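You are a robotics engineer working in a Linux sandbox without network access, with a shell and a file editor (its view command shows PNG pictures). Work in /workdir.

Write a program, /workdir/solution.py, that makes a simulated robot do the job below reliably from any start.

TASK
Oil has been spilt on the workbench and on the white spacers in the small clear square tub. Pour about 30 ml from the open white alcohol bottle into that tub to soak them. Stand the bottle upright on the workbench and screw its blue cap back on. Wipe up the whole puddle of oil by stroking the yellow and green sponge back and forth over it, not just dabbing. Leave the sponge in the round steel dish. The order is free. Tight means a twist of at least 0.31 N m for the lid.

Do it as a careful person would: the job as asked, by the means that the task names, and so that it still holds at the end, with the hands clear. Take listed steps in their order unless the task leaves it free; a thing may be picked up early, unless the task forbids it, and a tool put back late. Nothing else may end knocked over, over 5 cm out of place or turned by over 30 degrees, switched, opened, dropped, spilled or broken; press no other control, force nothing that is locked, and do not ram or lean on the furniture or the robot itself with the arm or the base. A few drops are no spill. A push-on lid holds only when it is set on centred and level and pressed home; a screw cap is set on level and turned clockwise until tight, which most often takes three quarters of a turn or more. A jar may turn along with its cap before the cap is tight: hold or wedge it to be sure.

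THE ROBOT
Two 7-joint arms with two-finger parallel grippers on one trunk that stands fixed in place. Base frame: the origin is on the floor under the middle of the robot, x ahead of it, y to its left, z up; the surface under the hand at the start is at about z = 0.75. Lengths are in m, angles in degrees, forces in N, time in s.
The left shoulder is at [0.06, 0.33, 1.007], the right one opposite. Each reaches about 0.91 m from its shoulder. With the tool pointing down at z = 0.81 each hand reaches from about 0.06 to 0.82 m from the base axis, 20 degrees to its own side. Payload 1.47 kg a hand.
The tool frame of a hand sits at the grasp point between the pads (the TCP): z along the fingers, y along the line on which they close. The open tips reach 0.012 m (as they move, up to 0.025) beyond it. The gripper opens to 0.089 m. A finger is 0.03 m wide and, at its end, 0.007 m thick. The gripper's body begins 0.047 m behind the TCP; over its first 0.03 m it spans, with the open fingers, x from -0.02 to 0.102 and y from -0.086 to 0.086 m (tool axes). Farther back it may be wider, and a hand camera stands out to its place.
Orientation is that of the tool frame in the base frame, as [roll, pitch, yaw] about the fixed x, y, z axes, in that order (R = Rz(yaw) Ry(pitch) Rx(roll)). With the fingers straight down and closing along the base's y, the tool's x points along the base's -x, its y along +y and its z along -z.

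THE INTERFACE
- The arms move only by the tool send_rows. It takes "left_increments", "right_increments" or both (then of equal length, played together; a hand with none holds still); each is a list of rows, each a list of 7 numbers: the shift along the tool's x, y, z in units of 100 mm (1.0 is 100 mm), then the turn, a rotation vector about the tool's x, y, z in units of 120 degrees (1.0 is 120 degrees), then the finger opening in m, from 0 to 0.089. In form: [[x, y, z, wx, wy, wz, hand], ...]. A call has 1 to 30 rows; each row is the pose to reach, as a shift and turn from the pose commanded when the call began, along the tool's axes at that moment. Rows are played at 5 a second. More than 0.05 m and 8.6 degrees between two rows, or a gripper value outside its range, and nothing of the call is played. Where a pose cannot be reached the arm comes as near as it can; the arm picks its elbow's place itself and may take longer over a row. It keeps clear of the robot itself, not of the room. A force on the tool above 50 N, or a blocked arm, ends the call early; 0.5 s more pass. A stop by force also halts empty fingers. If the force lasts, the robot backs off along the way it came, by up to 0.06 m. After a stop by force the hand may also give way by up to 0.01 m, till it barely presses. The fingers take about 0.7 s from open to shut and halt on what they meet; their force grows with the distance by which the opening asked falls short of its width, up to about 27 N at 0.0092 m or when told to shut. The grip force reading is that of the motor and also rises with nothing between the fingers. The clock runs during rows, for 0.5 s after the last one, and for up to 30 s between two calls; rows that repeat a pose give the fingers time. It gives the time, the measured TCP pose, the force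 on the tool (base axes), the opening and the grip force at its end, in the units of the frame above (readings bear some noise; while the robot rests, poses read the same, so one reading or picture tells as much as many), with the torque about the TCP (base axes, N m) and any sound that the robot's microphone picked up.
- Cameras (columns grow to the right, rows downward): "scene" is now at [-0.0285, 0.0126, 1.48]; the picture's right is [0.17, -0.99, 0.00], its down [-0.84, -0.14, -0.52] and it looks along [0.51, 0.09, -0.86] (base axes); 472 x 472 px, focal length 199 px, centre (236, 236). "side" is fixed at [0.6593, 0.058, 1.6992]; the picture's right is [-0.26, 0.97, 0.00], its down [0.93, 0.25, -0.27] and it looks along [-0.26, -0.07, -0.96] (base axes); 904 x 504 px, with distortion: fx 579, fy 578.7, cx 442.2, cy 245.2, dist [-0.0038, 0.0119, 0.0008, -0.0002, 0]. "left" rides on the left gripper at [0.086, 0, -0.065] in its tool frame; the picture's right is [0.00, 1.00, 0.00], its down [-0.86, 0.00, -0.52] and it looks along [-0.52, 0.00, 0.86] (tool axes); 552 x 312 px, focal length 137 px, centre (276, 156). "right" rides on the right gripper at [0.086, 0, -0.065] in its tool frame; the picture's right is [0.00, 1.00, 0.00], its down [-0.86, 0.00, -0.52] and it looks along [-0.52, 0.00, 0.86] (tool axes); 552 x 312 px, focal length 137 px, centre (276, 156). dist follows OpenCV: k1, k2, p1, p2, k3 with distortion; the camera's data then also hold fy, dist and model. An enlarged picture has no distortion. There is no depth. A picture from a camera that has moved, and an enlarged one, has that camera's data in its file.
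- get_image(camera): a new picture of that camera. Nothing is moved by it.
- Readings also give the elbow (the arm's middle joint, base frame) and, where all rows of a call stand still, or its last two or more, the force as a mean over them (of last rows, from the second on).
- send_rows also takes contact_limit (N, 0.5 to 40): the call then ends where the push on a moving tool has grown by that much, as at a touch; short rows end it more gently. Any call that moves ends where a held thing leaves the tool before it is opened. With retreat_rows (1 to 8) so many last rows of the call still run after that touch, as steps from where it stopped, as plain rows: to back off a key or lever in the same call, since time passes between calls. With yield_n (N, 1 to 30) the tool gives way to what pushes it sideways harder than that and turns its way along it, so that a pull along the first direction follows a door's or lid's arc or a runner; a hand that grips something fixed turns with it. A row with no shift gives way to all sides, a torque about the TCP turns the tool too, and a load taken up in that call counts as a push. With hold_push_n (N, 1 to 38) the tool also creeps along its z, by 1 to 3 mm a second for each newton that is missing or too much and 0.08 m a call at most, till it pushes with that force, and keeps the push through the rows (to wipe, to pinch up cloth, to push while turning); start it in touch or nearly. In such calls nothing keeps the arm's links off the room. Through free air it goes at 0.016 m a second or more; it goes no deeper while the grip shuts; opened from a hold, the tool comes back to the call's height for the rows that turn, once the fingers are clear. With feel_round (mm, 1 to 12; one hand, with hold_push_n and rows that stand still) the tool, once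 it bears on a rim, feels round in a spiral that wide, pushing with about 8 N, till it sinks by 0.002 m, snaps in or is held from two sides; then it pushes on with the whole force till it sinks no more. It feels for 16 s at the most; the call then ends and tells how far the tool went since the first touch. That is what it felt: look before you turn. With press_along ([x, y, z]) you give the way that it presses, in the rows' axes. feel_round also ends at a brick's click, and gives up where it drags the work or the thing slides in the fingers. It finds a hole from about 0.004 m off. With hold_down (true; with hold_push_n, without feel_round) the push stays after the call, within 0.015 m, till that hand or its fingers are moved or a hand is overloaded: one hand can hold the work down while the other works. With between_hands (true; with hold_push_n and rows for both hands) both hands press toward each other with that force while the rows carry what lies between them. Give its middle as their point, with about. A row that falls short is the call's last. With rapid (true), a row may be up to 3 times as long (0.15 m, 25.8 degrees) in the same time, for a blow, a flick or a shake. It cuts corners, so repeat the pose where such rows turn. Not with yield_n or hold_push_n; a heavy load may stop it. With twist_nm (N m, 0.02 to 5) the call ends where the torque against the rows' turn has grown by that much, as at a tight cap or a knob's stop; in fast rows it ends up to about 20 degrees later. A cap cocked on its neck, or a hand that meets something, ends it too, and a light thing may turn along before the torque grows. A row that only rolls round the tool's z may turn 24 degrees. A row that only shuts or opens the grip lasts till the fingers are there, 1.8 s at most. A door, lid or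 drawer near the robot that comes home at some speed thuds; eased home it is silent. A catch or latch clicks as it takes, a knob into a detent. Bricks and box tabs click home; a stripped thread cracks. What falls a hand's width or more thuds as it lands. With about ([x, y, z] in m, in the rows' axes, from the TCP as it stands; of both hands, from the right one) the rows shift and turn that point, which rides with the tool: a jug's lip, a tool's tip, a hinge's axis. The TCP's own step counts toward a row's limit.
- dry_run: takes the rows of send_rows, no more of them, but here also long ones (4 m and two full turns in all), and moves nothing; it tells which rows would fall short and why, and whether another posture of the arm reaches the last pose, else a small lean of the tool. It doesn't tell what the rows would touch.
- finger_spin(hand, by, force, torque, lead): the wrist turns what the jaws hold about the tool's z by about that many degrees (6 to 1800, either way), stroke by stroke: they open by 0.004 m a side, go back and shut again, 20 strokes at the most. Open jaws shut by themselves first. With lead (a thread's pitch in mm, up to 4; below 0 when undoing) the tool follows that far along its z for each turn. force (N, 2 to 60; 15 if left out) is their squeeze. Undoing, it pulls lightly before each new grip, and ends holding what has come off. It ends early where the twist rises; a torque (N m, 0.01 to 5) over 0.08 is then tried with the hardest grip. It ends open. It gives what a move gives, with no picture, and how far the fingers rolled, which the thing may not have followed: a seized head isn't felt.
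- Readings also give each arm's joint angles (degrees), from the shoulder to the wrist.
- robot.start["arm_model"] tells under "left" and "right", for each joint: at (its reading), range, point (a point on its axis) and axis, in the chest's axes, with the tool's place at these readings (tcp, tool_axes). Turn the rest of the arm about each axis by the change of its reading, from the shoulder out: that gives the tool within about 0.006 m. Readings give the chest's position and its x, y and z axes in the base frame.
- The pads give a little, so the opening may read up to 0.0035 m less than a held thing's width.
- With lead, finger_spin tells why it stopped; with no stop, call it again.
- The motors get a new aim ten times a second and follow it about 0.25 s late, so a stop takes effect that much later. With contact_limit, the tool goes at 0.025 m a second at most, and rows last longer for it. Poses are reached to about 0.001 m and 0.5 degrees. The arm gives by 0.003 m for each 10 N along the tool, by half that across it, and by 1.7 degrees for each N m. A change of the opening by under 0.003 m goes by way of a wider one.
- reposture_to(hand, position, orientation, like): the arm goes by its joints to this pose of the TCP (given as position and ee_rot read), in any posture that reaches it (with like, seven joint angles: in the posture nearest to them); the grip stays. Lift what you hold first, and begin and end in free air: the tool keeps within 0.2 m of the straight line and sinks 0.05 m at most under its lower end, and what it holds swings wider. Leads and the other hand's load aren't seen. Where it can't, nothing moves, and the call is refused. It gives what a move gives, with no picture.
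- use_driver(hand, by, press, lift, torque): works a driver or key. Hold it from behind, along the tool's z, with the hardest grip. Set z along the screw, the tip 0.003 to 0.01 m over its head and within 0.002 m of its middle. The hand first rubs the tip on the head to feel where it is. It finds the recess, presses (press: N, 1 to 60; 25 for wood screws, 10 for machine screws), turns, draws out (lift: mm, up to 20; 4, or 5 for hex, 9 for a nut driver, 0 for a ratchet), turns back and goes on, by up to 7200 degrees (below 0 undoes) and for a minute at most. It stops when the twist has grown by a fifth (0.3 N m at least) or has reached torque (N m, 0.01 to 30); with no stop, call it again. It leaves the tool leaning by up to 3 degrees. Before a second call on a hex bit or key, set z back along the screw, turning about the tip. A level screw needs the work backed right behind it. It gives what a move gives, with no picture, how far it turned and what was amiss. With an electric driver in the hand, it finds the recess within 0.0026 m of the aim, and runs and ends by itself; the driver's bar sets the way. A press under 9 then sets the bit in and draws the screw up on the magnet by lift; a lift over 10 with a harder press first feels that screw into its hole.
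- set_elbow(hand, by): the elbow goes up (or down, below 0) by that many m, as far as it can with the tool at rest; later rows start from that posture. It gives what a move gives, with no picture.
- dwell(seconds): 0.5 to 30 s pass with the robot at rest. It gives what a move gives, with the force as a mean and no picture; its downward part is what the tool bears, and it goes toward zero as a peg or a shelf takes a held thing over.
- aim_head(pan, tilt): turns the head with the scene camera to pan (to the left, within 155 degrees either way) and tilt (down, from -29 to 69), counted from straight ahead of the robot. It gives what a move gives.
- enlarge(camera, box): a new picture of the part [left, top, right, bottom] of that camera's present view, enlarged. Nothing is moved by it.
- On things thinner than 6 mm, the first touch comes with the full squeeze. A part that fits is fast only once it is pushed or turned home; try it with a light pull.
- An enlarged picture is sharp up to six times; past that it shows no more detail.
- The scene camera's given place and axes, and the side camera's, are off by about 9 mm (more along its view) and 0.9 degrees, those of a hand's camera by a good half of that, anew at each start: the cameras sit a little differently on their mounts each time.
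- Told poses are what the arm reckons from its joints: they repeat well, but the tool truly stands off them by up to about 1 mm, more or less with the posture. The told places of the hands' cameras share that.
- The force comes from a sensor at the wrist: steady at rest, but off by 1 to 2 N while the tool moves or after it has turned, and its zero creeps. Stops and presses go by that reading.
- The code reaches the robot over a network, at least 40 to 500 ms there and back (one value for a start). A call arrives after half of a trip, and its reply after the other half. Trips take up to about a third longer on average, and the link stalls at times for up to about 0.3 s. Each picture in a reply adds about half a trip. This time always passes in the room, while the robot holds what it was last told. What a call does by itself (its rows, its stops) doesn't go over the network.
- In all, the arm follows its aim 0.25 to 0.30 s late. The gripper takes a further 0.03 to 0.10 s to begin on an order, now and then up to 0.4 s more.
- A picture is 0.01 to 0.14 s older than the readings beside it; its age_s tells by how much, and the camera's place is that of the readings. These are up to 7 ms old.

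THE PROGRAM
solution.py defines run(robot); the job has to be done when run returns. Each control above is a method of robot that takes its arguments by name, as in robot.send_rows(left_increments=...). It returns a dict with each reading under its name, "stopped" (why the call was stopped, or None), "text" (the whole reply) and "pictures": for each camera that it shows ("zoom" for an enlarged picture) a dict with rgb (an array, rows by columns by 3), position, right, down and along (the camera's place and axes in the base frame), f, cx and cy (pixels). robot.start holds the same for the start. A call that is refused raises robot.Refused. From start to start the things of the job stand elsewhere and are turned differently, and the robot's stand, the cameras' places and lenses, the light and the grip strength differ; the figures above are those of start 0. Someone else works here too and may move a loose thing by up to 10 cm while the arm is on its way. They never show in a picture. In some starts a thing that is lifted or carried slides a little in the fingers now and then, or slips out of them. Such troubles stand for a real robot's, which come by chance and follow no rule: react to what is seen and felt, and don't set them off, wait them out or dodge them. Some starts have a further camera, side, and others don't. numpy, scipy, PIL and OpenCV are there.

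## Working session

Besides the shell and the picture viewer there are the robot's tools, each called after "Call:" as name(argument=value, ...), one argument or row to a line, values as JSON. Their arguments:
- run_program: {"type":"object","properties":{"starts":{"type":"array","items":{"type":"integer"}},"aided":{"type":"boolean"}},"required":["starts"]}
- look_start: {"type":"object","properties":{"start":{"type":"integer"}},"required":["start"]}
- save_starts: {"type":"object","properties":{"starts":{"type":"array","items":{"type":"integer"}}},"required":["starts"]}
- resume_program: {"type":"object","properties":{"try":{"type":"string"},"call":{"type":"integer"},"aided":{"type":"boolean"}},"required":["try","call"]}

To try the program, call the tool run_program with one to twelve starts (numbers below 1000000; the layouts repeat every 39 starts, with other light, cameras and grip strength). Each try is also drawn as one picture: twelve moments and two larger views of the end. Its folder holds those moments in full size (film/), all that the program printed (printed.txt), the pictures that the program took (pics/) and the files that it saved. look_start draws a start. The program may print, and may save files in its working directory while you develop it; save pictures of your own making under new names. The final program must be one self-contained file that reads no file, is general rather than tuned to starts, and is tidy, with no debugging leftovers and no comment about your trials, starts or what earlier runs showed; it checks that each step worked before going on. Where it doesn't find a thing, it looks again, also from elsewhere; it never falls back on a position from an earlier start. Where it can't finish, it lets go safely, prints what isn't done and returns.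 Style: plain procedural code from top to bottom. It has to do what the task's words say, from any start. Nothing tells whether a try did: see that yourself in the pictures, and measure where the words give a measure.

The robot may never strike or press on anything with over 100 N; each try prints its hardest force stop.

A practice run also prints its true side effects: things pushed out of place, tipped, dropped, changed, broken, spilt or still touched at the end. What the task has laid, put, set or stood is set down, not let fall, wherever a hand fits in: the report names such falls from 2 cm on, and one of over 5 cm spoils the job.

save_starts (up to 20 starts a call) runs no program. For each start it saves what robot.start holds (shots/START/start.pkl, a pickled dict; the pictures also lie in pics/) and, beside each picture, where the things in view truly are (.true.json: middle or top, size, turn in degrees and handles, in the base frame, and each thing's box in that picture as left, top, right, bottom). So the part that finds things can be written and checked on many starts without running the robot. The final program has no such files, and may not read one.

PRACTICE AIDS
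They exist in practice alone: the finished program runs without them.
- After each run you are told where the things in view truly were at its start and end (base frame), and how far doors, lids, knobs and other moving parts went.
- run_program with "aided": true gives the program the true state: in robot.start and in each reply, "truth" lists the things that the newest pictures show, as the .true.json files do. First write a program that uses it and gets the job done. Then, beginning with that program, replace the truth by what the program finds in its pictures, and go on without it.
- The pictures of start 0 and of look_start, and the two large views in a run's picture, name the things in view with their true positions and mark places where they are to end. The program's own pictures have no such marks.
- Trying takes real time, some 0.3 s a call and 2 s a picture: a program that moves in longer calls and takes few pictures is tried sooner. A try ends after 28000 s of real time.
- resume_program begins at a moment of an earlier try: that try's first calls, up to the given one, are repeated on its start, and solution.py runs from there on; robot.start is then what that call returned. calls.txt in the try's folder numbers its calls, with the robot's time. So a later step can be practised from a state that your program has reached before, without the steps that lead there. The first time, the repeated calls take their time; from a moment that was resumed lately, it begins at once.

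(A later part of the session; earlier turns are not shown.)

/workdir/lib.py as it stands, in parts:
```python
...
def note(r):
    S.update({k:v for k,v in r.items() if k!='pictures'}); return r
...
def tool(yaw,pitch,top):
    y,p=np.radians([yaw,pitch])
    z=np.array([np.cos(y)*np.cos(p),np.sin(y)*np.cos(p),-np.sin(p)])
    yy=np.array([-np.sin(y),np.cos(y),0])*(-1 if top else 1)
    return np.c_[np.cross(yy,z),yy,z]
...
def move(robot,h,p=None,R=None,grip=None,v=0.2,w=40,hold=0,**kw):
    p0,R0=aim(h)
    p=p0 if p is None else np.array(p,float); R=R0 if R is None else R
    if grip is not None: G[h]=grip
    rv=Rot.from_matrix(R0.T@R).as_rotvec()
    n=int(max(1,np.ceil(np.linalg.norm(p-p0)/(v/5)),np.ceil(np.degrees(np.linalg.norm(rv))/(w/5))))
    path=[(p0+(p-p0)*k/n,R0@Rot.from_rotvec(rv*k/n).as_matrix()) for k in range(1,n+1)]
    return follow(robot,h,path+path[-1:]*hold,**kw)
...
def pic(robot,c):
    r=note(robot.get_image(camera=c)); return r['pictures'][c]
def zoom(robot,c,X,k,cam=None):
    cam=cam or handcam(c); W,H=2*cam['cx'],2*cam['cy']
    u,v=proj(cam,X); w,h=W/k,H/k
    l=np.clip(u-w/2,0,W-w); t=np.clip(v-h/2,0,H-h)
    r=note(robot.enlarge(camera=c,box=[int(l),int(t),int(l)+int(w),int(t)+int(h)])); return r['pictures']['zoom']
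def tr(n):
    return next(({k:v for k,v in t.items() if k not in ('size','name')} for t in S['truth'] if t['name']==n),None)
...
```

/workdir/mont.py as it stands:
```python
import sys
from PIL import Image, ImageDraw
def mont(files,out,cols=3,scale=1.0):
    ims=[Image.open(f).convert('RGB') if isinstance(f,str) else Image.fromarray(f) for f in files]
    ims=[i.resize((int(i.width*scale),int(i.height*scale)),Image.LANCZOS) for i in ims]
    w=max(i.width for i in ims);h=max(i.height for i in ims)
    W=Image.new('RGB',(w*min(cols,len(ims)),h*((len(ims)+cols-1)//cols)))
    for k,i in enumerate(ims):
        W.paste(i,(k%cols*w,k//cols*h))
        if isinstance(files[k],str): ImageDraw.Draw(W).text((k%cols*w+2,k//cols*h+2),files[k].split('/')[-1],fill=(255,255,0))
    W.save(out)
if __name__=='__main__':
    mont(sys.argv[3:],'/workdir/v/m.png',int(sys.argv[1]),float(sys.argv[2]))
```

```bash
cd /workdir; sed -e 's/ q \[[^]]*\] el \[[^]]*\]//' -e 's/ M \[[^]]*\]//' runs/009_start5/printed.txt | head -42 | cut -c1-230; python3 mont.py 4 0.85 $(ls runs/009_start5/pics/*.png | tail -n +6 | sed '2d')
```

```text
[ 22.4366  -8.2805   0.1087 128.8865   0.0175  59.3896 -50.0297] 4.692425661497456e-05
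repost t 4.0 right [0.4485, -0.1691, 0.9503] [-179.8, 0.2, 72.5] F [0.0, -0.2, 0.2] w 0.089 0.0 None
move t 5.8 right [0.4481, -0.1686, 0.8113] [-179.9, 0.1, 72.7] F [0.2, -0.4, 0.5] w 0.089 0.0 None
move t 7.6 right [0.4477, -0.169, 0.7858] [-179.9, 0.1, 72.7] F [0.1, -0.1, 0.2] w 0.089 0.1 None
move t 8.8 right [0.4479, -0.169, 0.7863] [180.0, 0.0, 72.7] F [0.1, -0.3, 1.4] w 0.0608 2.5 None
{'centre': [0.448, -0.169, 0.766], 'corners': [[0.49, -0.135, 0.753], [0.433, -0.117, 0.753], [0.406, -0.203, 0.753], [0.463, -0.221, 0.753]], 'top_z': 0.782}
move t 9.9 right [0.448, -0.169, 0.7874] [180.0, 0.0, 72.7] F [-0.1, -0.2, 2.8] w 0.0528 5.5 None
{'centre': [0.448, -0.169, 0.766], 'corners': [[0.49, -0.136, 0.753], [0.432, -0.118, 0.753], [0.406, -0.202, 0.753], [0.464, -0.22, 0.753]], 'top_z': 0.782}
move t 11.4 right [0.4486, -0.1688, 0.7877] [179.7, -0.2, 72.7] F [-0.6, 0.0, 4.4] w 0.0464 7.2 None
{'centre': [0.448, -0.169, 0.766], 'corners': [[0.49, -0.136, 0.753], [0.432, -0.118, 0.754], [0.406, -0.201, 0.754], [0.464, -0.22, 0.753]], 'top_z': 0.782}
move t 13.2 right [0.448, -0.1692, 0.8397] [179.9, 0.0, 72.6] F [0.1, 0.1, 0.1] w 0.0467 5.1 None
{'centre': [0.448, -0.169, 0.814], 'corners': [[0.491, -0.137, 0.802], [0.431, -0.118, 0.802], [0.405, -0.201, 0.802], [0.465, -0.22, 0.802]], 'top_z': 0.832}
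move t 15.8 right [0.49, -0.055, 0.8403] [-180.0, 0.0, 0.1] F [0.3, 0.2, -0.1] w 0.0467 5.8 None
{'centre': [0.491, -0.055, 0.815], 'corners': [[0.534, -0.087, 0.803], [0.534, -0.024, 0.802], [0.447, -0.023, 0.803], [0.447, -0.086, 0.803]], 'top_z': 0.833}
move t 16.8 right [0.49, -0.0553, 0.7956] [-179.9, -0.1, 0.0] F [0.3, 0.0, 0.1] w 0.0467 4.9 None
move t 18.2 right [0.4905, -0.0544, 0.7896] [-179.8, -0.2, 0.0] F [-0.1, -0.2, 3.0] w 0.0464 6.7 None
[-0.23, -0.38, 2.99] {'centre': [0.491, -0.055, 0.767], 'corners': [[0.534, -0.086, 0.754], [0.535, -0.025, 0.754], [0.447, -0.024, 0.754], [0.446, -0.085, 0.754]], 'top_z': 0.783}
move t 19.7 right [0.491, -0.0542, 0.7878] [-179.8, -0.3, 0.0] F [-0.3, -0.8, 4.3] w 0.0467 6.9 None
[-0.63, -0.52, 4.42] {'centre': [0.491, -0.055, 0.766], 'corners': [[0.535, -0.086, 0.754], [0.535, -0.025, 0.753], [0.447, -0.024, 0.754], [0.446, -0.085, 0.754]], 'top_z': 0.782}
move t 21.1 right [0.491, -0.0545, 0.7862] [-179.7, -0.3, 0.0] F [-0.7, -0.4, 5.6] w 0.0467 8.1 None
[-0.73, -0.47, 5.67] {'centre': [0.491, -0.055, 0.766], 'corners': [[0.535, -0.086, 0.753], [0.535, -0.025, 0.753], [0.447, -0.024, 0.754], [0.446, -0.085, 0.754]], 'top_z': 0.782}
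move t 22.6 right [0.4909, -0.0545, 0.7851] [-179.7, -0.3, 0.0] F [-0.8, -0.5, 6.7] w 0.0474 7.6 None
[-0.97, -0.5, 6.79] {'centre': [0.491, -0.055, 0.766], 'corners': [[0.535, -0.086, 0.753], [0.536, -0.025, 0.753], [0.447, -0.024, 0.753], [0.446, -0.085, 0.753]], 'top_z': 0.782}
move t 27.2 right [0.4914, -0.0513, 0.7862] [-179.3, -0.6, 0.1] F [0.0, 3.4, 4.6] w 0.0467 7.2 None
{'centre': [0.492, -0.049, 0.766], 'corners': [[0.536, -0.08, 0.778], [0.537, -0.018, 0.754], [0.449, -0.017, 0.754], [0.448, -0.079, 0.778]], 'top_z': 0.782}
move t 28.4 right [0.4896, -0.0581, 0.8366] [179.7, 0.4, -0.1] F [0.0, 0.0, 0.1] w 0.0461 5.1 None
move t 29.8 right [0.4888, -0.1981, 0.8573] [179.8, 0.4, 0.0] F [-0.2, -0.1, -0.4] w 0.0461 5.8 None
move t 31.4 right [0.4904, -0.0578, 0.816] [179.5, 0.5, -0.1] F [0.4, -0.2, 0.0] w 0.0461 5.8 None
move t 32.9 right [0.4908, -0.0574, 0.7858] [179.8, 0.2, 0.0] F [-1.1, -0.4, 7.3] w 0.0474 8.6 None
move t 37.5 right [0.4911, -0.0577, 0.7866] [-179.9, 0.1, 0.1] F [0.1, 2.7, 4.3] w 0.0467 7.1 None
{'centre': [0.492, -0.056, 0.766], 'corners': [[0.535, -0.086, 0.778], [0.536, -0.025, 0.754], [0.448, -0.024, 0.754], [0.447, -0.086, 0.778]], 'top_z': 0.782}
move t 38.7 right [0.4897, -0.057, 0.8372] [179.2, 0.4, -0.1] F [0.0, -0.1, -0.3] w 0.0461 6.4 None
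move t 40.1 right [0.4886, -0.1971, 0.8582] [179.3, 0.5, -0.1] F [0.1, 0.2, -0.4] w 0.0461 5.3 None
move t 41.8 right [0.4895, -0.0573, 0.8174] [179.1, 0.4, -0.2] F [0.6, -0.1, -0.2] w 0.0461 5.9 None
move t 43.2 right [0.4901, -0.0569, 0.7854] [179.3, 0.2, -0.2] F [-1.3, -0.5, 7.6] w 0.0474 8.2 None
move t 47.8 right [0.4904, -0.0566, 0.7868] [179.0, 0.2, -0.1] F [-0.5, 2.7, 4.3] w 0.0467 7.5 None
{'centre': [0.491, -0.055, 0.766], 'corners': [[0.534, -0.085, 0.778], [0.535, -0.024, 0.754], [0.447, -0.023, 0.754], [0.447, -0.085, 0.779]], 'top_z': 0.782}
move t 49.0 right [0.4884, -0.0581, 0.8369] [179.4, 0.3, -0.1] F [0.1, 0.0, -0.5] w 0.0461 5.4 None
move t 50.5 right [0.4875, -0.1976, 0.8579] [179.5, 0.3, -0.1] F [0.0, -0.2, -0.2] w 0.0461 5.5 None
move t 52.8 right [0.5844, -0.291, 0.8578] [179.4, 0.3, -0.1] F [0.0, 0.0, -0.3] w 0.0461 5.4 None
{'centre': [0.585, -0.291, 0.832], 'corners': [[0.628, -0.323, 0.82], [0.629, -0.261, 0.819], [0.542, -0.259, 0.82], [0.541, -0.322, 0.821]], 'top_z': 0.851}
move t 55.8 right [0.5847, -0.291, 0.8178] [179.4, 0.3, -0.1] F [0.4, -0.1, 1.0] w 0.0464 5.8 None
```

View /workdir/v/m.png

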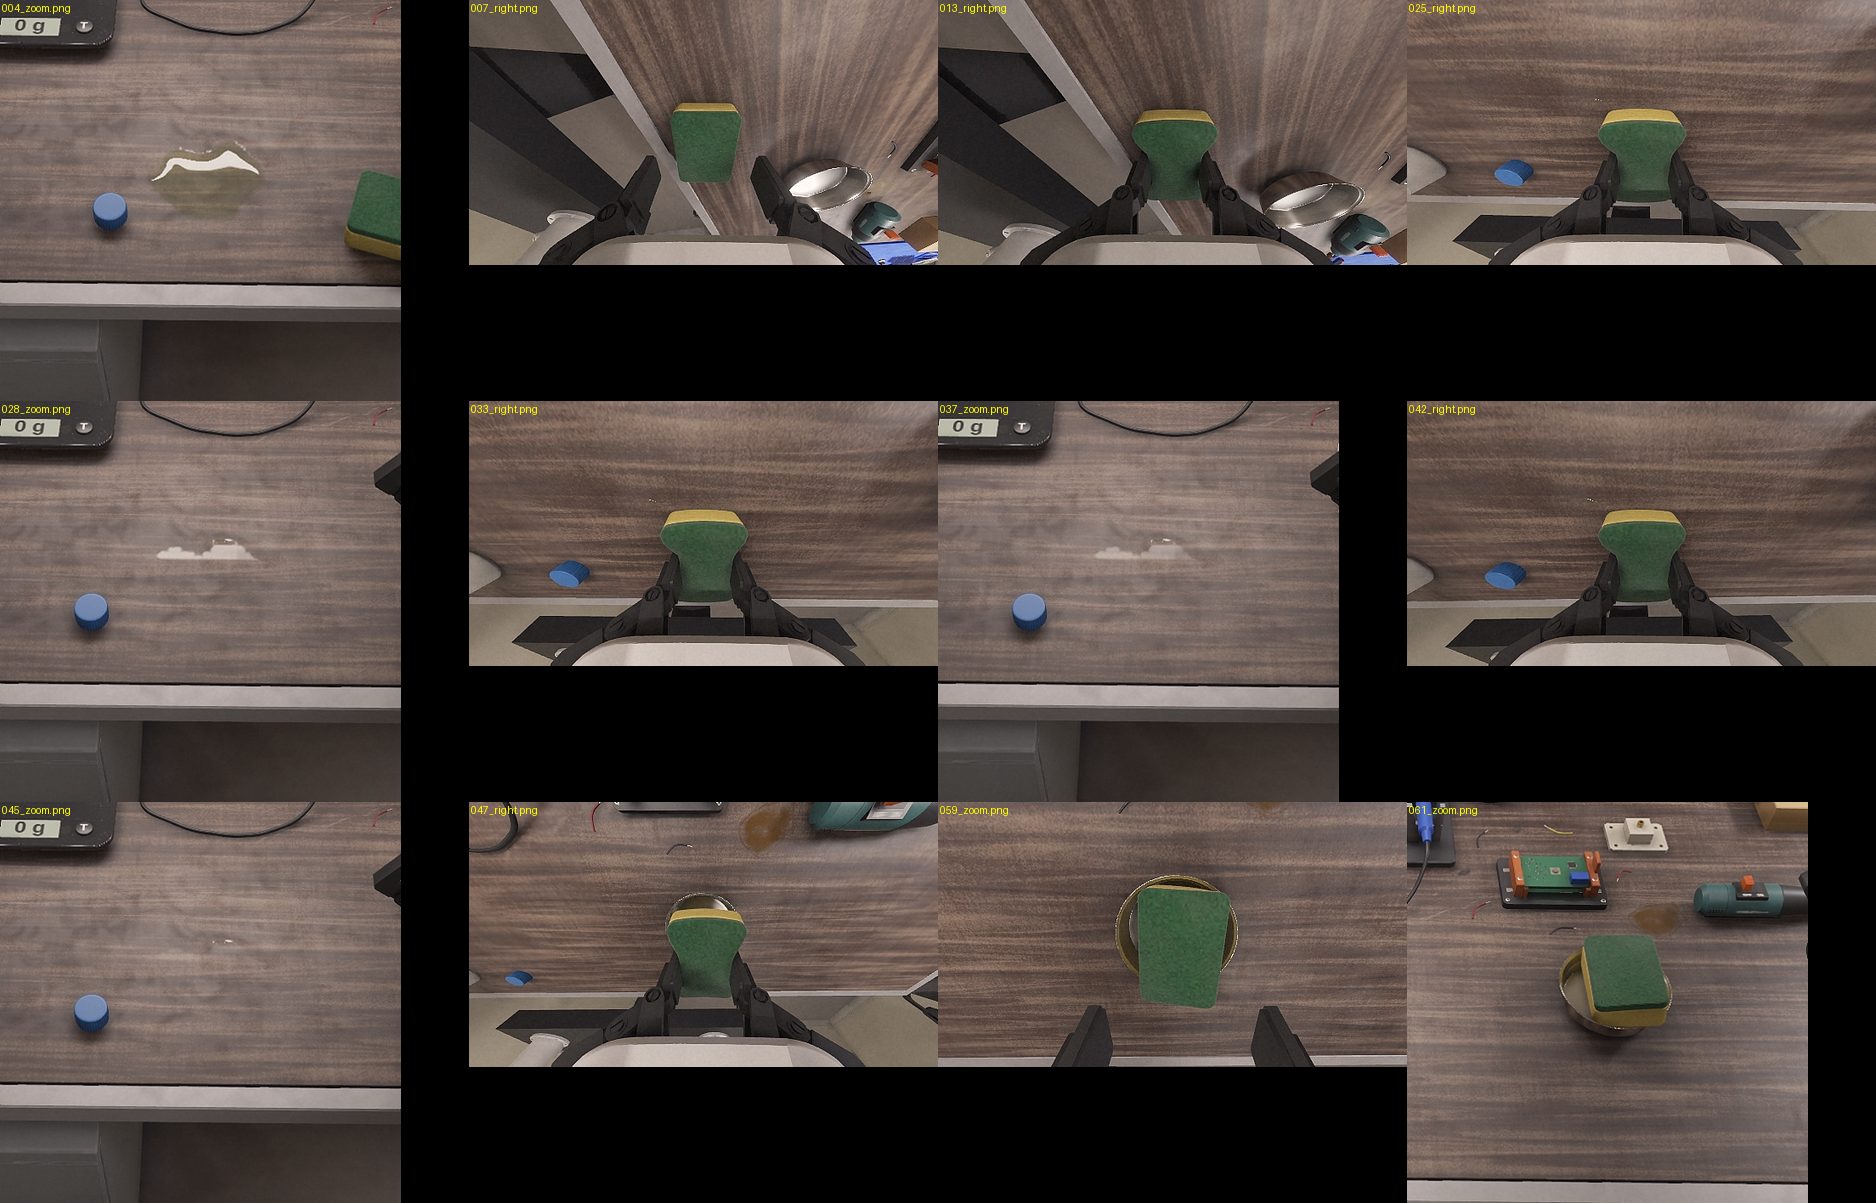

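```bash
cd /workdir; tail -5 runs/009_start5/calls.txt; cat > e6.py <<'E'
def run(robot):
    note(robot.start)
    dish=np.array([0.587,-0.288,0.765]); R=tool(0,90,True)
    sc=pic(robot,'scene')
    for sx in (-1,1,-1):
        xy=dish[:2]+[0.024*sx,0]
        move(robot,'right',np.r_[xy,0.85],R,grip=0.028)
        for z in (0.815,0.805,0.795,0.787):
            move(robot,'right',np.r_[xy,z],R,v=0.05); print(tr('sponge'))
        move(robot,'right',np.r_[xy,0.86],R,v=0.1); print(tr('sponge'),tr('steel parts dish'))
        zoom(robot,'right',dish,1.6)
    move(robot,'right',np.r_[dish[:2]+[-0.15,-0.1],1.0],R)
    zoom(robot,'scene',dish,6,sc)
E
cat lib.py e6.py > solution.py
```

```text
47 63.8 s send_rows
48 65.8 s send_rows
49 66.0 s enlarge
50 68.6 s send_rows
51 68.7 s enlarge
```

Call:
resume_program(
  try="runs/009_start5",
  call=49,
  aided=true,
)

```text
start 5: the program ran to its end; ended at 90 s after 24 calls; force stops 0; side effects: none; picture: runs/010_start5/film.png
truly, at the start (base frame, m): alcohol bottle middle [0.471, 0.227, 0.824], turned 109.0 degrees; small tub middle [0.426, 0.398, 0.771], turned -16.0 degrees; workbench top [0.77, -0.1, 0.75], turned -90.0 degrees; sponge middle [0.448, -0.169, 0.766]; steel parts dish middle [0.587, -0.288, 0.765], turned -149.0 degrees; nylon spacer middle [0.434, 0.383, 0.76], turned -16.0 degrees; nylon spacer middle [0.427, 0.4, 0.76], turned -16.0 degrees; checker button middle [0.682, 0.322, 0.768], slid to -0.0 (shut 0.0, open 0.002); pack checker middle [0.716, 0.322, 0.769], turned -90.0 degrees; lid middle [0.46, 0.09, 0.758], turned -90.0 degrees; pack charger middle [0.761, 0.45, 0.769], turned -90.0 degrees; bench scale tare button middle [0.674, 0.13, 0.769], slid to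 -0.0 (shut 0.0, open 0.002)
truly, at the end (base frame, m): alcohol bottle middle [0.471, 0.227, 0.824], turned 109.0 degrees; small tub middle [0.426, 0.398, 0.771], turned -16.0 degrees; workbench top [0.77, -0.1, 0.75], turned -90.0 degrees; sponge middle [0.594, -0.289, 0.786]; steel parts dish middle [0.587, -0.288, 0.765], turned -149.0 degrees; nylon spacer middle [0.434, 0.383, 0.76], turned -16.0 degrees; nylon spacer middle [0.427, 0.4, 0.76], turned -16.0 degrees; rotary tool switch middle [0.716, -0.443, 0.79], slid to 0.0 (shut 0.0, open 0.01); rotary tool middle [0.715, -0.473, 0.767], turned -90.0 degrees; wire offcut middle [0.685, -0.26, 0.751], turned -69.0 degrees; checker button middle [0.682, 0.322, 0.768], slid to -0.0 (shut 0.0, open 0.002); lid middle [0.46, 0.106, 0.758], turned -90.0 degrees; sprung jaw of the board holder middle [0.75, -0.293, 0.769], slid to 0.0038 (shut 0.0, open 0.014); green motor driver board middle [0.75, -0.255, 0.775], turned -90.0 degrees; sanding drum middle [0.715, -0.573, 0.767], turned to -0.0 degrees (shut 0.0, open 360.0); pack checker middle [0.716, 0.322, 0.769], turned -90.0 degrees
truly, parts that move: checker button slides from 0 (shut) to 2 (open) mm: -0 at the start, -0 to -0 on the way, -0 at the end; bench scale tare button slides from 0 (shut) to 2 (open) mm: -0 at the start, -0 to -0 on the way, -0 at the end; sprung jaw of the board holder slides from 0 (shut) to 14 (open) mm: 3.8 at the start, 3.8 to 3.8 on the way, 3.8 at the end; rotary tool switch slides from 0 (shut) to 10 (open) mm: 0 at the start, 0 to 0 on the way, 0 at the end; sanding drum turns from 0 (shut) to 360 (open) degrees: -0 at the start, -0 to -0 on the way, -0 at the end
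0.787], [0.539, -0.312, 0.789], [0.628, -0.332, 0.785]], 'top_z': 0.811} {'centre': [0.587, -0.288, 0.765], 'yaw': -149.0, 'tilt': 0, 'foot_top_z': [0.75, 0.779]}
move t 82.0 right [0.5622, -0.2879, 0.8468] [179.9, 0.2, 0.1] F [-0.1, -0.2, -0.1] M [0.01, 0.0, -0.01] w 0.0275 0.1 q [9.8, 15.5, -5.2, 118.5, 1.8, 46.4, 3.4] el [0.1881, -0.3131, 1.2749] None
move t 83.4 right [0.5632, -0.2881, 0.8149] [179.9, 0.2, 0.1] F [0.4, -0.1, 4.2] M [-0.05, 0.0, -0.01] w 0.0275 0.5 q [9.5, 19.0, -4.9, 119.6, 2.3, 41.7, 3.1] el [0.2042, -0.3101, 1.2669] None
{'centre': [0.59, -0.292, 0.782], 'corners': [[0.638, -0.273, 0.79], [0.552, -0.253, 0.786], [0.541, -0.312, 0.786], [0.627, -0.332, 0.786]], 'top_z': 0.811}
move t 84.2 right [0.564, -0.2878, 0.8084] [179.9, -0.1, 0.1] F [-0.7, -0.4, 9.9] M [-0.02, -0.01, 0.0] w 0.0275 0.2 q [9.5, 19.8, -4.8, 119.8, 2.4, 40.5, 3.0] el [0.2072, -0.31, 1.2648] None
{'centre': [0.59, -0.292, 0.78], 'corners': [[0.637, -0.273, 0.79], [0.553, -0.253, 0.784], [0.542, -0.312, 0.783], [0.626, -0.332, 0.786]], 'top_z': 0.811}
move t 85.2 right [0.5656, -0.2871, 0.8023] [179.9, -0.4, 0.1] F [-2.1, 0.0, 15.7] M [-0.1, -0.01, -0.01] w 0.0282 2.2 q [9.5, 20.6, -4.8, 119.9, 2.5, 39.3, 3.0] el [0.2108, -0.3092, 1.263] None
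{'centre': [0.59, -0.292, 0.778], 'corners': [[0.637, -0.272, 0.791], [0.555, -0.253, 0.771], [0.544, -0.311, 0.779], [0.625, -0.332, 0.786]], 'top_z': 0.811}
move t 86.1 right [0.5667, -0.2872, 0.7982] [179.9, -0.6, 0.0] F [-2.9, -0.3, 23.4] M [-0.12, 0.01, -0.01] w 0.0291 3.7 q [9.4, 21.2, -4.7, 119.9, 2.6, 38.4, 3.0] el [0.2131, -0.3091, 1.261] None
{'centre': [0.591, -0.292, 0.777], 'corners': [[0.636, -0.272, 0.793], [0.555, -0.254, 0.771], [0.545, -0.311, 0.775], [0.625, -0.332, 0.786]], 'top_z': 0.81}
move t 87.6 right [0.5641, -0.2877, 0.8416] [179.9, -0.3, 0.1] F [0.2, -0.1, 1.3] M [0.01, 0.01, -0.01] w 0.0275 0.0 q [9.5, 16.1, -4.9, 118.8, 1.8, 45.0, 3.4] el [0.19, -0.313, 1.274] stopped in row 4 (right hand): the held thing left the tool; the commanded pose is now the measured one
{'centre': [0.594, -0.289, 0.786], 'corners': [[0.645, -0.267, 0.785], [0.553, -0.253, 0.787], [0.544, -0.312, 0.787], [0.636, -0.326, 0.786]], 'top_z': 0.813} {'centre': [0.587, -0.288, 0.765], 'yaw': -149.0, 'tilt': 0, 'foot_top_z': [0.75, 0.779]}
move t 89.8 right [0.4359, -0.3881, 0.9978] [180.0, 0.5, 0.0] F [0.0, -0.2, 0.1] M [0.0, 0.01, -0.01] w 0.0275 0.0 q [3.1, -18.2, -10.5, 129.9, -3.6, 68.6, -5.6] el [0.0182, -0.3419, 1.301] None
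```

```bash
cd /workdir; sed -e 's/ q \[[^]]*\] el \[[^]]*\]//' -e 's/ M \[[^]]*\]//' runs/010_start5/printed.txt | head -23 | cut -c1-260; python3 mont.py 4 0.85 $(ls runs/010_start5/pics/*.png | tail -n 4)
```

```text
move t 67.8 right [0.5629, -0.2888, 0.8501] [-179.8, 0.0, -0.1] F [-0.2, 0.1, 0.2] w 0.0282 0.0 None
move t 69.2 right [0.5642, -0.288, 0.8187] [-179.8, -0.2, -0.1] F [0.8, 0.0, 5.6] w 0.0282 0.2 None
{'centre': [0.585, -0.292, 0.782], 'corners': [[0.63, -0.264, 0.783], [0.544, -0.259, 0.792], [0.54, -0.321, 0.781], [0.625, -0.324, 0.79]], 'top_z': 0.802}
move t 70.0 right [0.5651, -0.288, 0.8113] [-179.8, -0.4, -0.1] F [0.3, -0.3, 9.4] w 0.0285 0.3 None
{'centre': [0.586, -0.291, 0.779], 'corners': [[0.63, -0.264, 0.785], [0.545, -0.259, 0.787], [0.543, -0.316, 0.783], [0.624, -0.323, 0.79]], 'top_z': 0.802}
move t 71.1 right [0.5667, -0.2876, 0.8046] [-179.8, -0.7, -0.1] F [-1.5, -0.7, 14.7] w 0.0291 1.9 None
{'centre': [0.586, -0.291, 0.777], 'corners': [[0.63, -0.263, 0.786], [0.546, -0.259, 0.782], [0.546, -0.315, 0.782], [0.624, -0.323, 0.791]], 'top_z': 0.803}
move t 71.9 right [0.5675, -0.2875, 0.8001] [-179.7, -0.8, -0.1] F [-2.3, -0.8, 20.6] w 0.0301 3.3 None
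{'centre': [0.587, -0.29, 0.776], 'corners': [[0.629, -0.262, 0.787], [0.547, -0.26, 0.778], [0.545, -0.314, 0.777], [0.622, -0.324, 0.779]], 'top_z': 0.804}
move t 73.3 right [0.5643, -0.2885, 0.84] [-179.7, -0.7, -0.1] F [0.9, 0.1, 2.6] w 0.0285 0.1 stopped in row 4 (right hand): the held thing left the tool; the commanded pose is now the measured one
{'centre': [0.595, -0.289, 0.787], 'corners': [[0.646, -0.267, 0.786], [0.555, -0.251, 0.787], [0.544, -0.31, 0.787], [0.636, -0.326, 0.786]], 'top_z': 0.813} {'centre': [0.587, -0.288, 0.765], 'yaw': -149.0, 'tilt': 0, 'foot_top_z': [0.75, 0.779]}
move t 74.5 right [0.6089, -0.2878, 0.846] [179.7, 0.5, -0.1] F [0.3, 0.0, -0.3] w 0.0285 0.0 None
move t 76.0 right [0.6114, -0.2877, 0.8179] [179.7, -0.1, -0.1] F [-0.2, 0.0, 8.5] w 0.0285 0.6 None
{'centre': [0.598, -0.289, 0.782], 'corners': [[0.648, -0.267, 0.781], [0.561, -0.252, 0.781], [0.55, -0.311, 0.782], [0.639, -0.327, 0.781]], 'top_z': 0.806}
move t 76.8 right [0.6132, -0.2877, 0.8114] [179.7, -0.4, -0.1] F [-0.5, -0.6, 13.5] w 0.0288 0.6 None
{'centre': [0.6, -0.29, 0.781], 'corners': [[0.65, -0.27, 0.779], [0.563, -0.253, 0.784], [0.553, -0.312, 0.786], [0.637, -0.328, 0.78]], 'top_z': 0.801}
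move t 78.4 right [0.6144, -0.2883, 0.8058] [179.8, -0.8, 0.0] F [-0.2, -0.7, 18.6] w 0.0285 2.3 None
{'centre': [0.602, -0.292, 0.779], 'corners': [[0.646, -0.273, 0.786], [0.564, -0.257, 0.773], [0.556, -0.315, 0.774], [0.639, -0.329, 0.779]], 'top_z': 0.802}
move t 79.2 right [0.6172, -0.2883, 0.8024] [179.8, -1.3, 0.0] F [1.0, -0.9, 24.6] w 0.0294 4.1 None
{'centre': [0.605, -0.293, 0.779], 'corners': [[0.644, -0.271, 0.788], [0.568, -0.258, 0.777], [0.558, -0.316, 0.778], [0.642, -0.327, 0.777]], 'top_z': 0.805}
move t 80.7 right [0.6091, -0.2879, 0.8404] [179.9, 0.0, 0.1] F [0.0, 0.0, 1.3] w 0.0275 0.2 stopped in row 4 (right hand): the held thing left the tool; the commanded pose is now the measured one
{'centre': [0.59, -0.292, 0.786], 'corners': [[0.638, -0.271, 0.802], [0.55, -0.253, 0.787], [0.539, -0.312, 0.789], [0.628, -0.332, 0.785]], 'top_z': 0.811} {'centre': [0.587, -0.288, 0.765], 'yaw': -149.0, 'tilt': 0, 'foot_top_z': [0.75, 0.779]}
move t 82.0 right [0.5622, -0.2879, 0.8468] [179.9, 0.2, 0.1] F [-0.1, -0.2, -0.1] w 0.0275 0.1 None
```

View /workdir/v/m.png

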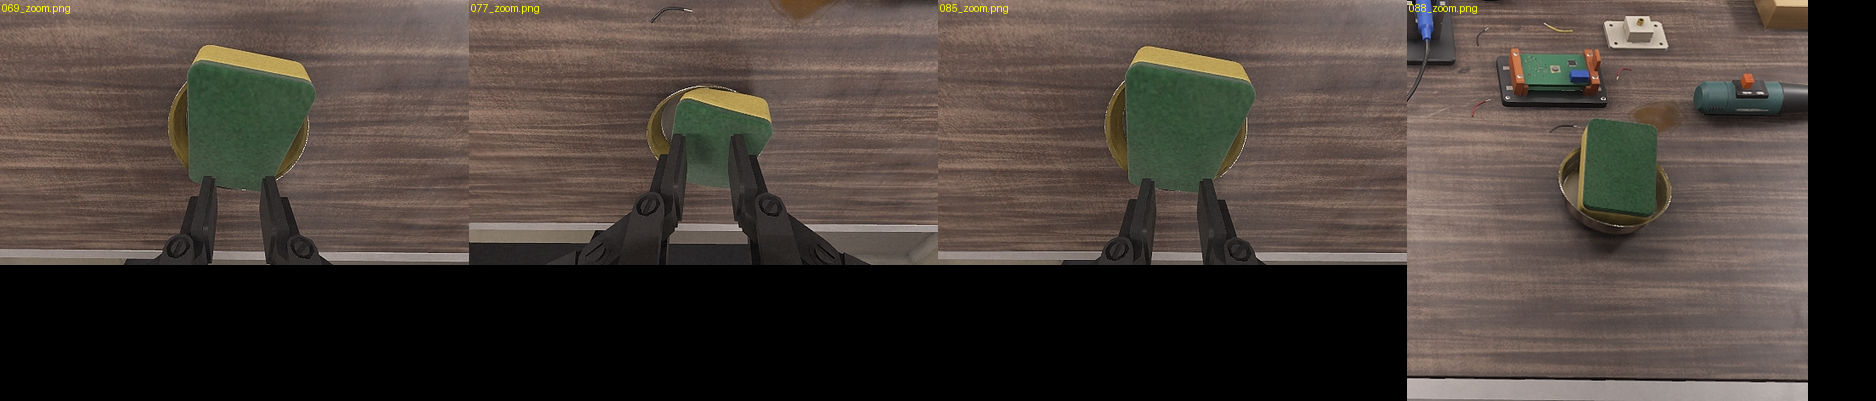

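```bash
cd /workdir && ls -la && cat lib.py && ls runs runs/*
```

```text
total 80
drwxr-xr-x  7 agent agent 4096 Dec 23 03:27 .
drwxr-xr-x 22 root  root  4096 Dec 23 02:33 ..
-rw-r--r--  1 agent agent  840 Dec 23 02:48 dump.py
-rw-r--r--  1 agent agent 2393 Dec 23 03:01 e1.py
-rw-r--r--  1 agent agent 1135 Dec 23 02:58 e2.py
-rw-r--r--  1 agent agent 2462 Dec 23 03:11 e3.py
-rw-r--r--  1 agent agent 1772 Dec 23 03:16 e4.py
-rw-r--r--  1 agent agent 2309 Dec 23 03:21 e5.py
-rw-r--r--  1 agent agent  580 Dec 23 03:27 e6.py
-rw-r--r--  1 agent agent 2170 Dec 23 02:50 kin.py
-rw-r--r--  1 agent agent 5603 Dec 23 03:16 lib.py
-rw-r--r--  1 agent agent  721 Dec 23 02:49 mont.py
drwxr-xr-x  2 agent agent 4096 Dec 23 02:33 pics
drwxr-xr-x 13 agent agent 4096 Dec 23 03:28 runs
drwxr-xr-x 41 agent agent 4096 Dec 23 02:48 shots
-rw-r--r--  1 agent agent 6183 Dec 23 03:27 solution.py
drwxr-xr-x  3 agent agent 4096 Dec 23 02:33 start0
drwxr-xr-x  2 agent agent 4096 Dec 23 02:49 v
import numpy as np, json, cv2
from scipy.spatial.transform import Rotation as Rot
np.set_printoptions(precision=4,suppress=True,linewidth=200)
S={}
def note(r):
    S.update({k:v for k,v in r.items() if k!='pictures'}); return r
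def pose(h):
    return np.array(S[h+'_position'],float), Rot.from_euler('xyz',S[h+'_ee_rot'],degrees=True).as_matrix()
def rod(a,t):
    K=np.array([[0,-a[2],a[1]],[a[2],0,-a[0]],[-a[1],a[0],0]])
    return np.eye(3)+np.sin(t)*K+(1-np.cos(t))*K@K
def fk(h,q):
    m=S['arm_model'][h]
    R=np.eye(3);t=np.array([0,0,1.007]);P=[];A=[]
    for p,a,d in zip(np.array(m['point']),np.array(m['axis']),np.radians(np.array(q)-m['at'])):
        a=a/np.linalg.norm(a)
        P.append(R@p+t);A.append(R@a)
        Q=rod(a,d); t=t+R@(p-Q@p); R=R@Q
    return R@np.array(m['tcp'])+t, R@np.array(m['tool_axes']).T, np.array(P), np.array(A)
def ik(h,q,p,R,it=60):
    q=np.array(q,float); lo,hi=np.array(S['arm_model'][h]['range']).T
    for i in range(it):
        x,Q,P,A=fk(h,q)
        e=np.r_[p-x,0.3*Rot.from_matrix(R@Q.T).as_rotvec()]
        if np.linalg.norm(e)<3e-4: break
        J=np.r_[np.cross(A,x-P).T,0.3*A.T]
        d=np.degrees(J.T@np.linalg.solve(J@J.T+1e-4*np.eye(6),e))
        q=np.clip(q+d*min(1,15/np.abs(d).max()),lo,hi)
    return q,np.linalg.norm(e)
def tool(yaw,pitch,top):
    y,p=np.radians([yaw,pitch])
    z=np.array([np.cos(y)*np.cos(p),np.sin(y)*np.cos(p),-np.sin(p)])
    yy=np.array([-np.sin(y),np.cos(y),0])*(-1 if top else 1)
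    return np.c_[np.cross(yy,z),yy,z]
G={'left':0.089,'right':0.089}
def show(h,tag=''):
    print(tag,'t',S['t'],h,S[h+'_position'],S[h+'_ee_rot'],'F',S[h+'_contact_force'],'M',S[h+'_ft_torque'],'w',S[h+'_width'],S[h+'_grasp_force'],'q',S[h+'_joint angles'],'el',S[h+'_elbow'],S.get('stopped'))
    known=('t:','left_','right_','chest','head','left joints','right joints')
    for l in S['text'].split('\n'):
        if not l.startswith(known) and l!=S.get('stopped'): print('    >>',l)
C={}
def aim(h): return C.get(h) or pose(h)
def move(robot,h,p=None,R=None,grip=None,v=0.2,w=40,hold=0,**kw):
    p0,R0=aim(h)
    p=p0 if p is None else np.array(p,float); R=R0 if R is None else R
    if grip is not None: G[h]=grip
    rv=Rot.from_matrix(R0.T@R).as_rotvec()
    n=int(max(1,np.ceil(np.linalg.norm(p-p0)/(v/5)),np.ceil(np.degrees(np.linalg.norm(rv))/(w/5))))
    path=[(p0+(p-p0)*k/n,R0@Rot.from_rotvec(rv*k/n).as_matrix()) for k in range(1,n+1)]
    return follow(robot,h,path+path[-1:]*hold,**kw)
def follow(robot,h,path,**kw):
    p0,R0=aim(h)
    for i in range(0,len(path),30):
        rows=[[*(R0.T@(p-p0)*10),*(Rot.from_matrix(R0.T@R).as_rotvec(degrees=True)/120),G[h]] for p,R in path[i:i+30]]
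        r=note(robot.send_rows(**{h+'_increments':[[float(x) for x in row] for row in rows]},**kw))
        p0,R0=path[i:i+30][-1]
        C[h]=(p0,R0)
        if r['stopped'] or 'hold_push_n' in kw: C[h]=None
        if r['stopped']: break
    show(h,'move')
    return r
def repost(robot,h,p,R,like=None):
    kw={} if like is None else {'like':[float(x) for x in like]}
    r=note(robot.reposture_to(hand=h,position=[float(x) for x in p],orientation=[float(x) for x in Rot.from_matrix(R).as_euler('xyz',degrees=True)],**kw))
    C[h]=(np.array(p,float),R); show(h,'repost'); return r
def proj(p,X):
    d=np.array(X)-p['position']; z=d@p['along']
    return np.stack([p['cx']+p['f']*(d@p['right'])/z, p['cy']+p['f']*(d@p['down'])/z],-1)
def handcam(h):
    p,R=pose(h)
    return dict(position=p+R@[0.086,0,-0.065],right=R[:,1],down=R@[-0.857,0,-0.516],along=R@[-0.516,0,0.857],f=136.7,cx=276,cy=156)
def pic(robot,c):
    r=note(robot.get_image(camera=c)); return r['pictures'][c]
def zoom(robot,c,X,k,cam=None):
    cam=cam or handcam(c); W,H=2*cam['cx'],2*cam['cy']
    u,v=proj(cam,X); w,h=W/k,H/k
    l=np.clip(u-w/2,0,W-w); t=np.clip(v-h/2,0,H-h)
    r=note(robot.enlarge(camera=c,box=[int(l),int(t),int(l)+int(w),int(t)+int(h)])); return r['pictures']['zoom']
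def tr(n):
    return next(({k:v for k,v in t.items() if k not in ('size','name')} for t in S['truth'] if t['name']==n),None)
S['arm_model']={'left': {'at': [36.21, -24.88, -15.59, 121.69, -6.52, 82.36, -157.16], 'range': [[-175.0, 175.0], [-116.0, 118.0], [-175.0, 175.0], [-3.0, 181.0], [-175.0, 175.0], [-95.0, 178.0], [-175.0, 175.0]], 'point': [[0.06, 0.33, 0.0], [0.06, 0.33, 0.0], [-0.0395, 0.4028, 0.2658], [0.0059, 0.3871, 0.2871], [0.3315, 0.2593, 0.3183], [0.3315, 0.2593, 0.3183], [0.4016, 0.2297, 0.2214]], 'axis': [[0.0, 0.0, -1.0], [0.5907, 0.8069, 0.0], [0.3394, -0.2485, -0.9072], [0.3723, 0.9212, -0.113], [-0.9133, 0.3853, 0.1318], [0.3886, 0.9214, -0.0004], [-0.0009, 0.0008, 1.0]], 'slides': [False, False, False, False, False, False, False], 'tcp': [0.4018, 0.2296, 0.0716], 'tool_axes': [[-1.0, 0.0004, -0.0009], [0.0004, 1.0, -0.0008], [0.0009, -0.0008, -1.0]]}, 'right': {'at': [81.69, -27.11, -49.17, 122.28, -20.84, 77.1, -139.41], 'range': [[-175.0, 175.0], [-116.0, 118.0], [-175.0, 175.0], [-3.0, 181.0], [-175.0, 175.0], [-95.0, 178.0], [-175.0, 175.0]], 'point': [[0.06, -0.33, 0.0], [0.06, -0.33, 0.0], [0.0407, -0.4621, 0.2608], [0.0844, -0.4376, 0.2764], [0.3678, -0.2303, 0.2706], [0.3678, -0.2303, 0.2706], [0.4255, -0.1809, 0.1736]], 'axis': [[0.0, 0.0, 1.0], [-0.9895, 0.1445, 0.0], [-0.0659, -0.451, 0.8901], [-0.5496, 0.7609, 0.3448], [0.7393, 0.6352, -0.2234], [-0.6521, 0.7582, -0.002], [0.0011, -0.0017, -1.0]], 'slides': [False, False, False, False, False, False, False], 'tcp': [0.4257, -0.1812, 0.0238], 'tool_axes': [[-1.0, -0.0019, -0.0011], [-0.0019, 1.0, -0.0017], [0.0011, -0.0017, -1.0]]}}
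runs:
003_start3
004_start3
005_start22
005_start3
005_start42
006_start22
006_start3
007_start5
008_start5
009_start5
010_start5

runs/003_start3:
calls.txt
film
film.png
pics
printed.txt
solution.py

runs/004_start3:
calls.txt
film
film.png
pics
printed.txt
solution.py

runs/005_start22:
calls.txt
film
film.png
pics
printed.txt
solution.py

runs/005_start3:
calls.txt
film
film.png
pics
printed.txt
solution.py

runs/005_start42:
calls.txt
film
film.png
pics
printed.txt
solution.py

runs/006_start22:
calls.txt
film
film.png
pics
printed.txt
solution.py

runs/006_start3:
calls.txt
film
film.png
pics
printed.txt
solution.py

runs/007_start5:
calls.txt
film
film.png
pics
printed.txt
solution.py

runs/008_start5:
calls.txt
film
film.png
pics
printed.txt
solution.py

runs/009_start5:
calls.txt
film
film.png
pics
printed.txt
solution.py

runs/010_start5:
calls.txt
film
film.png
pics
printed.txt
solution.py
```

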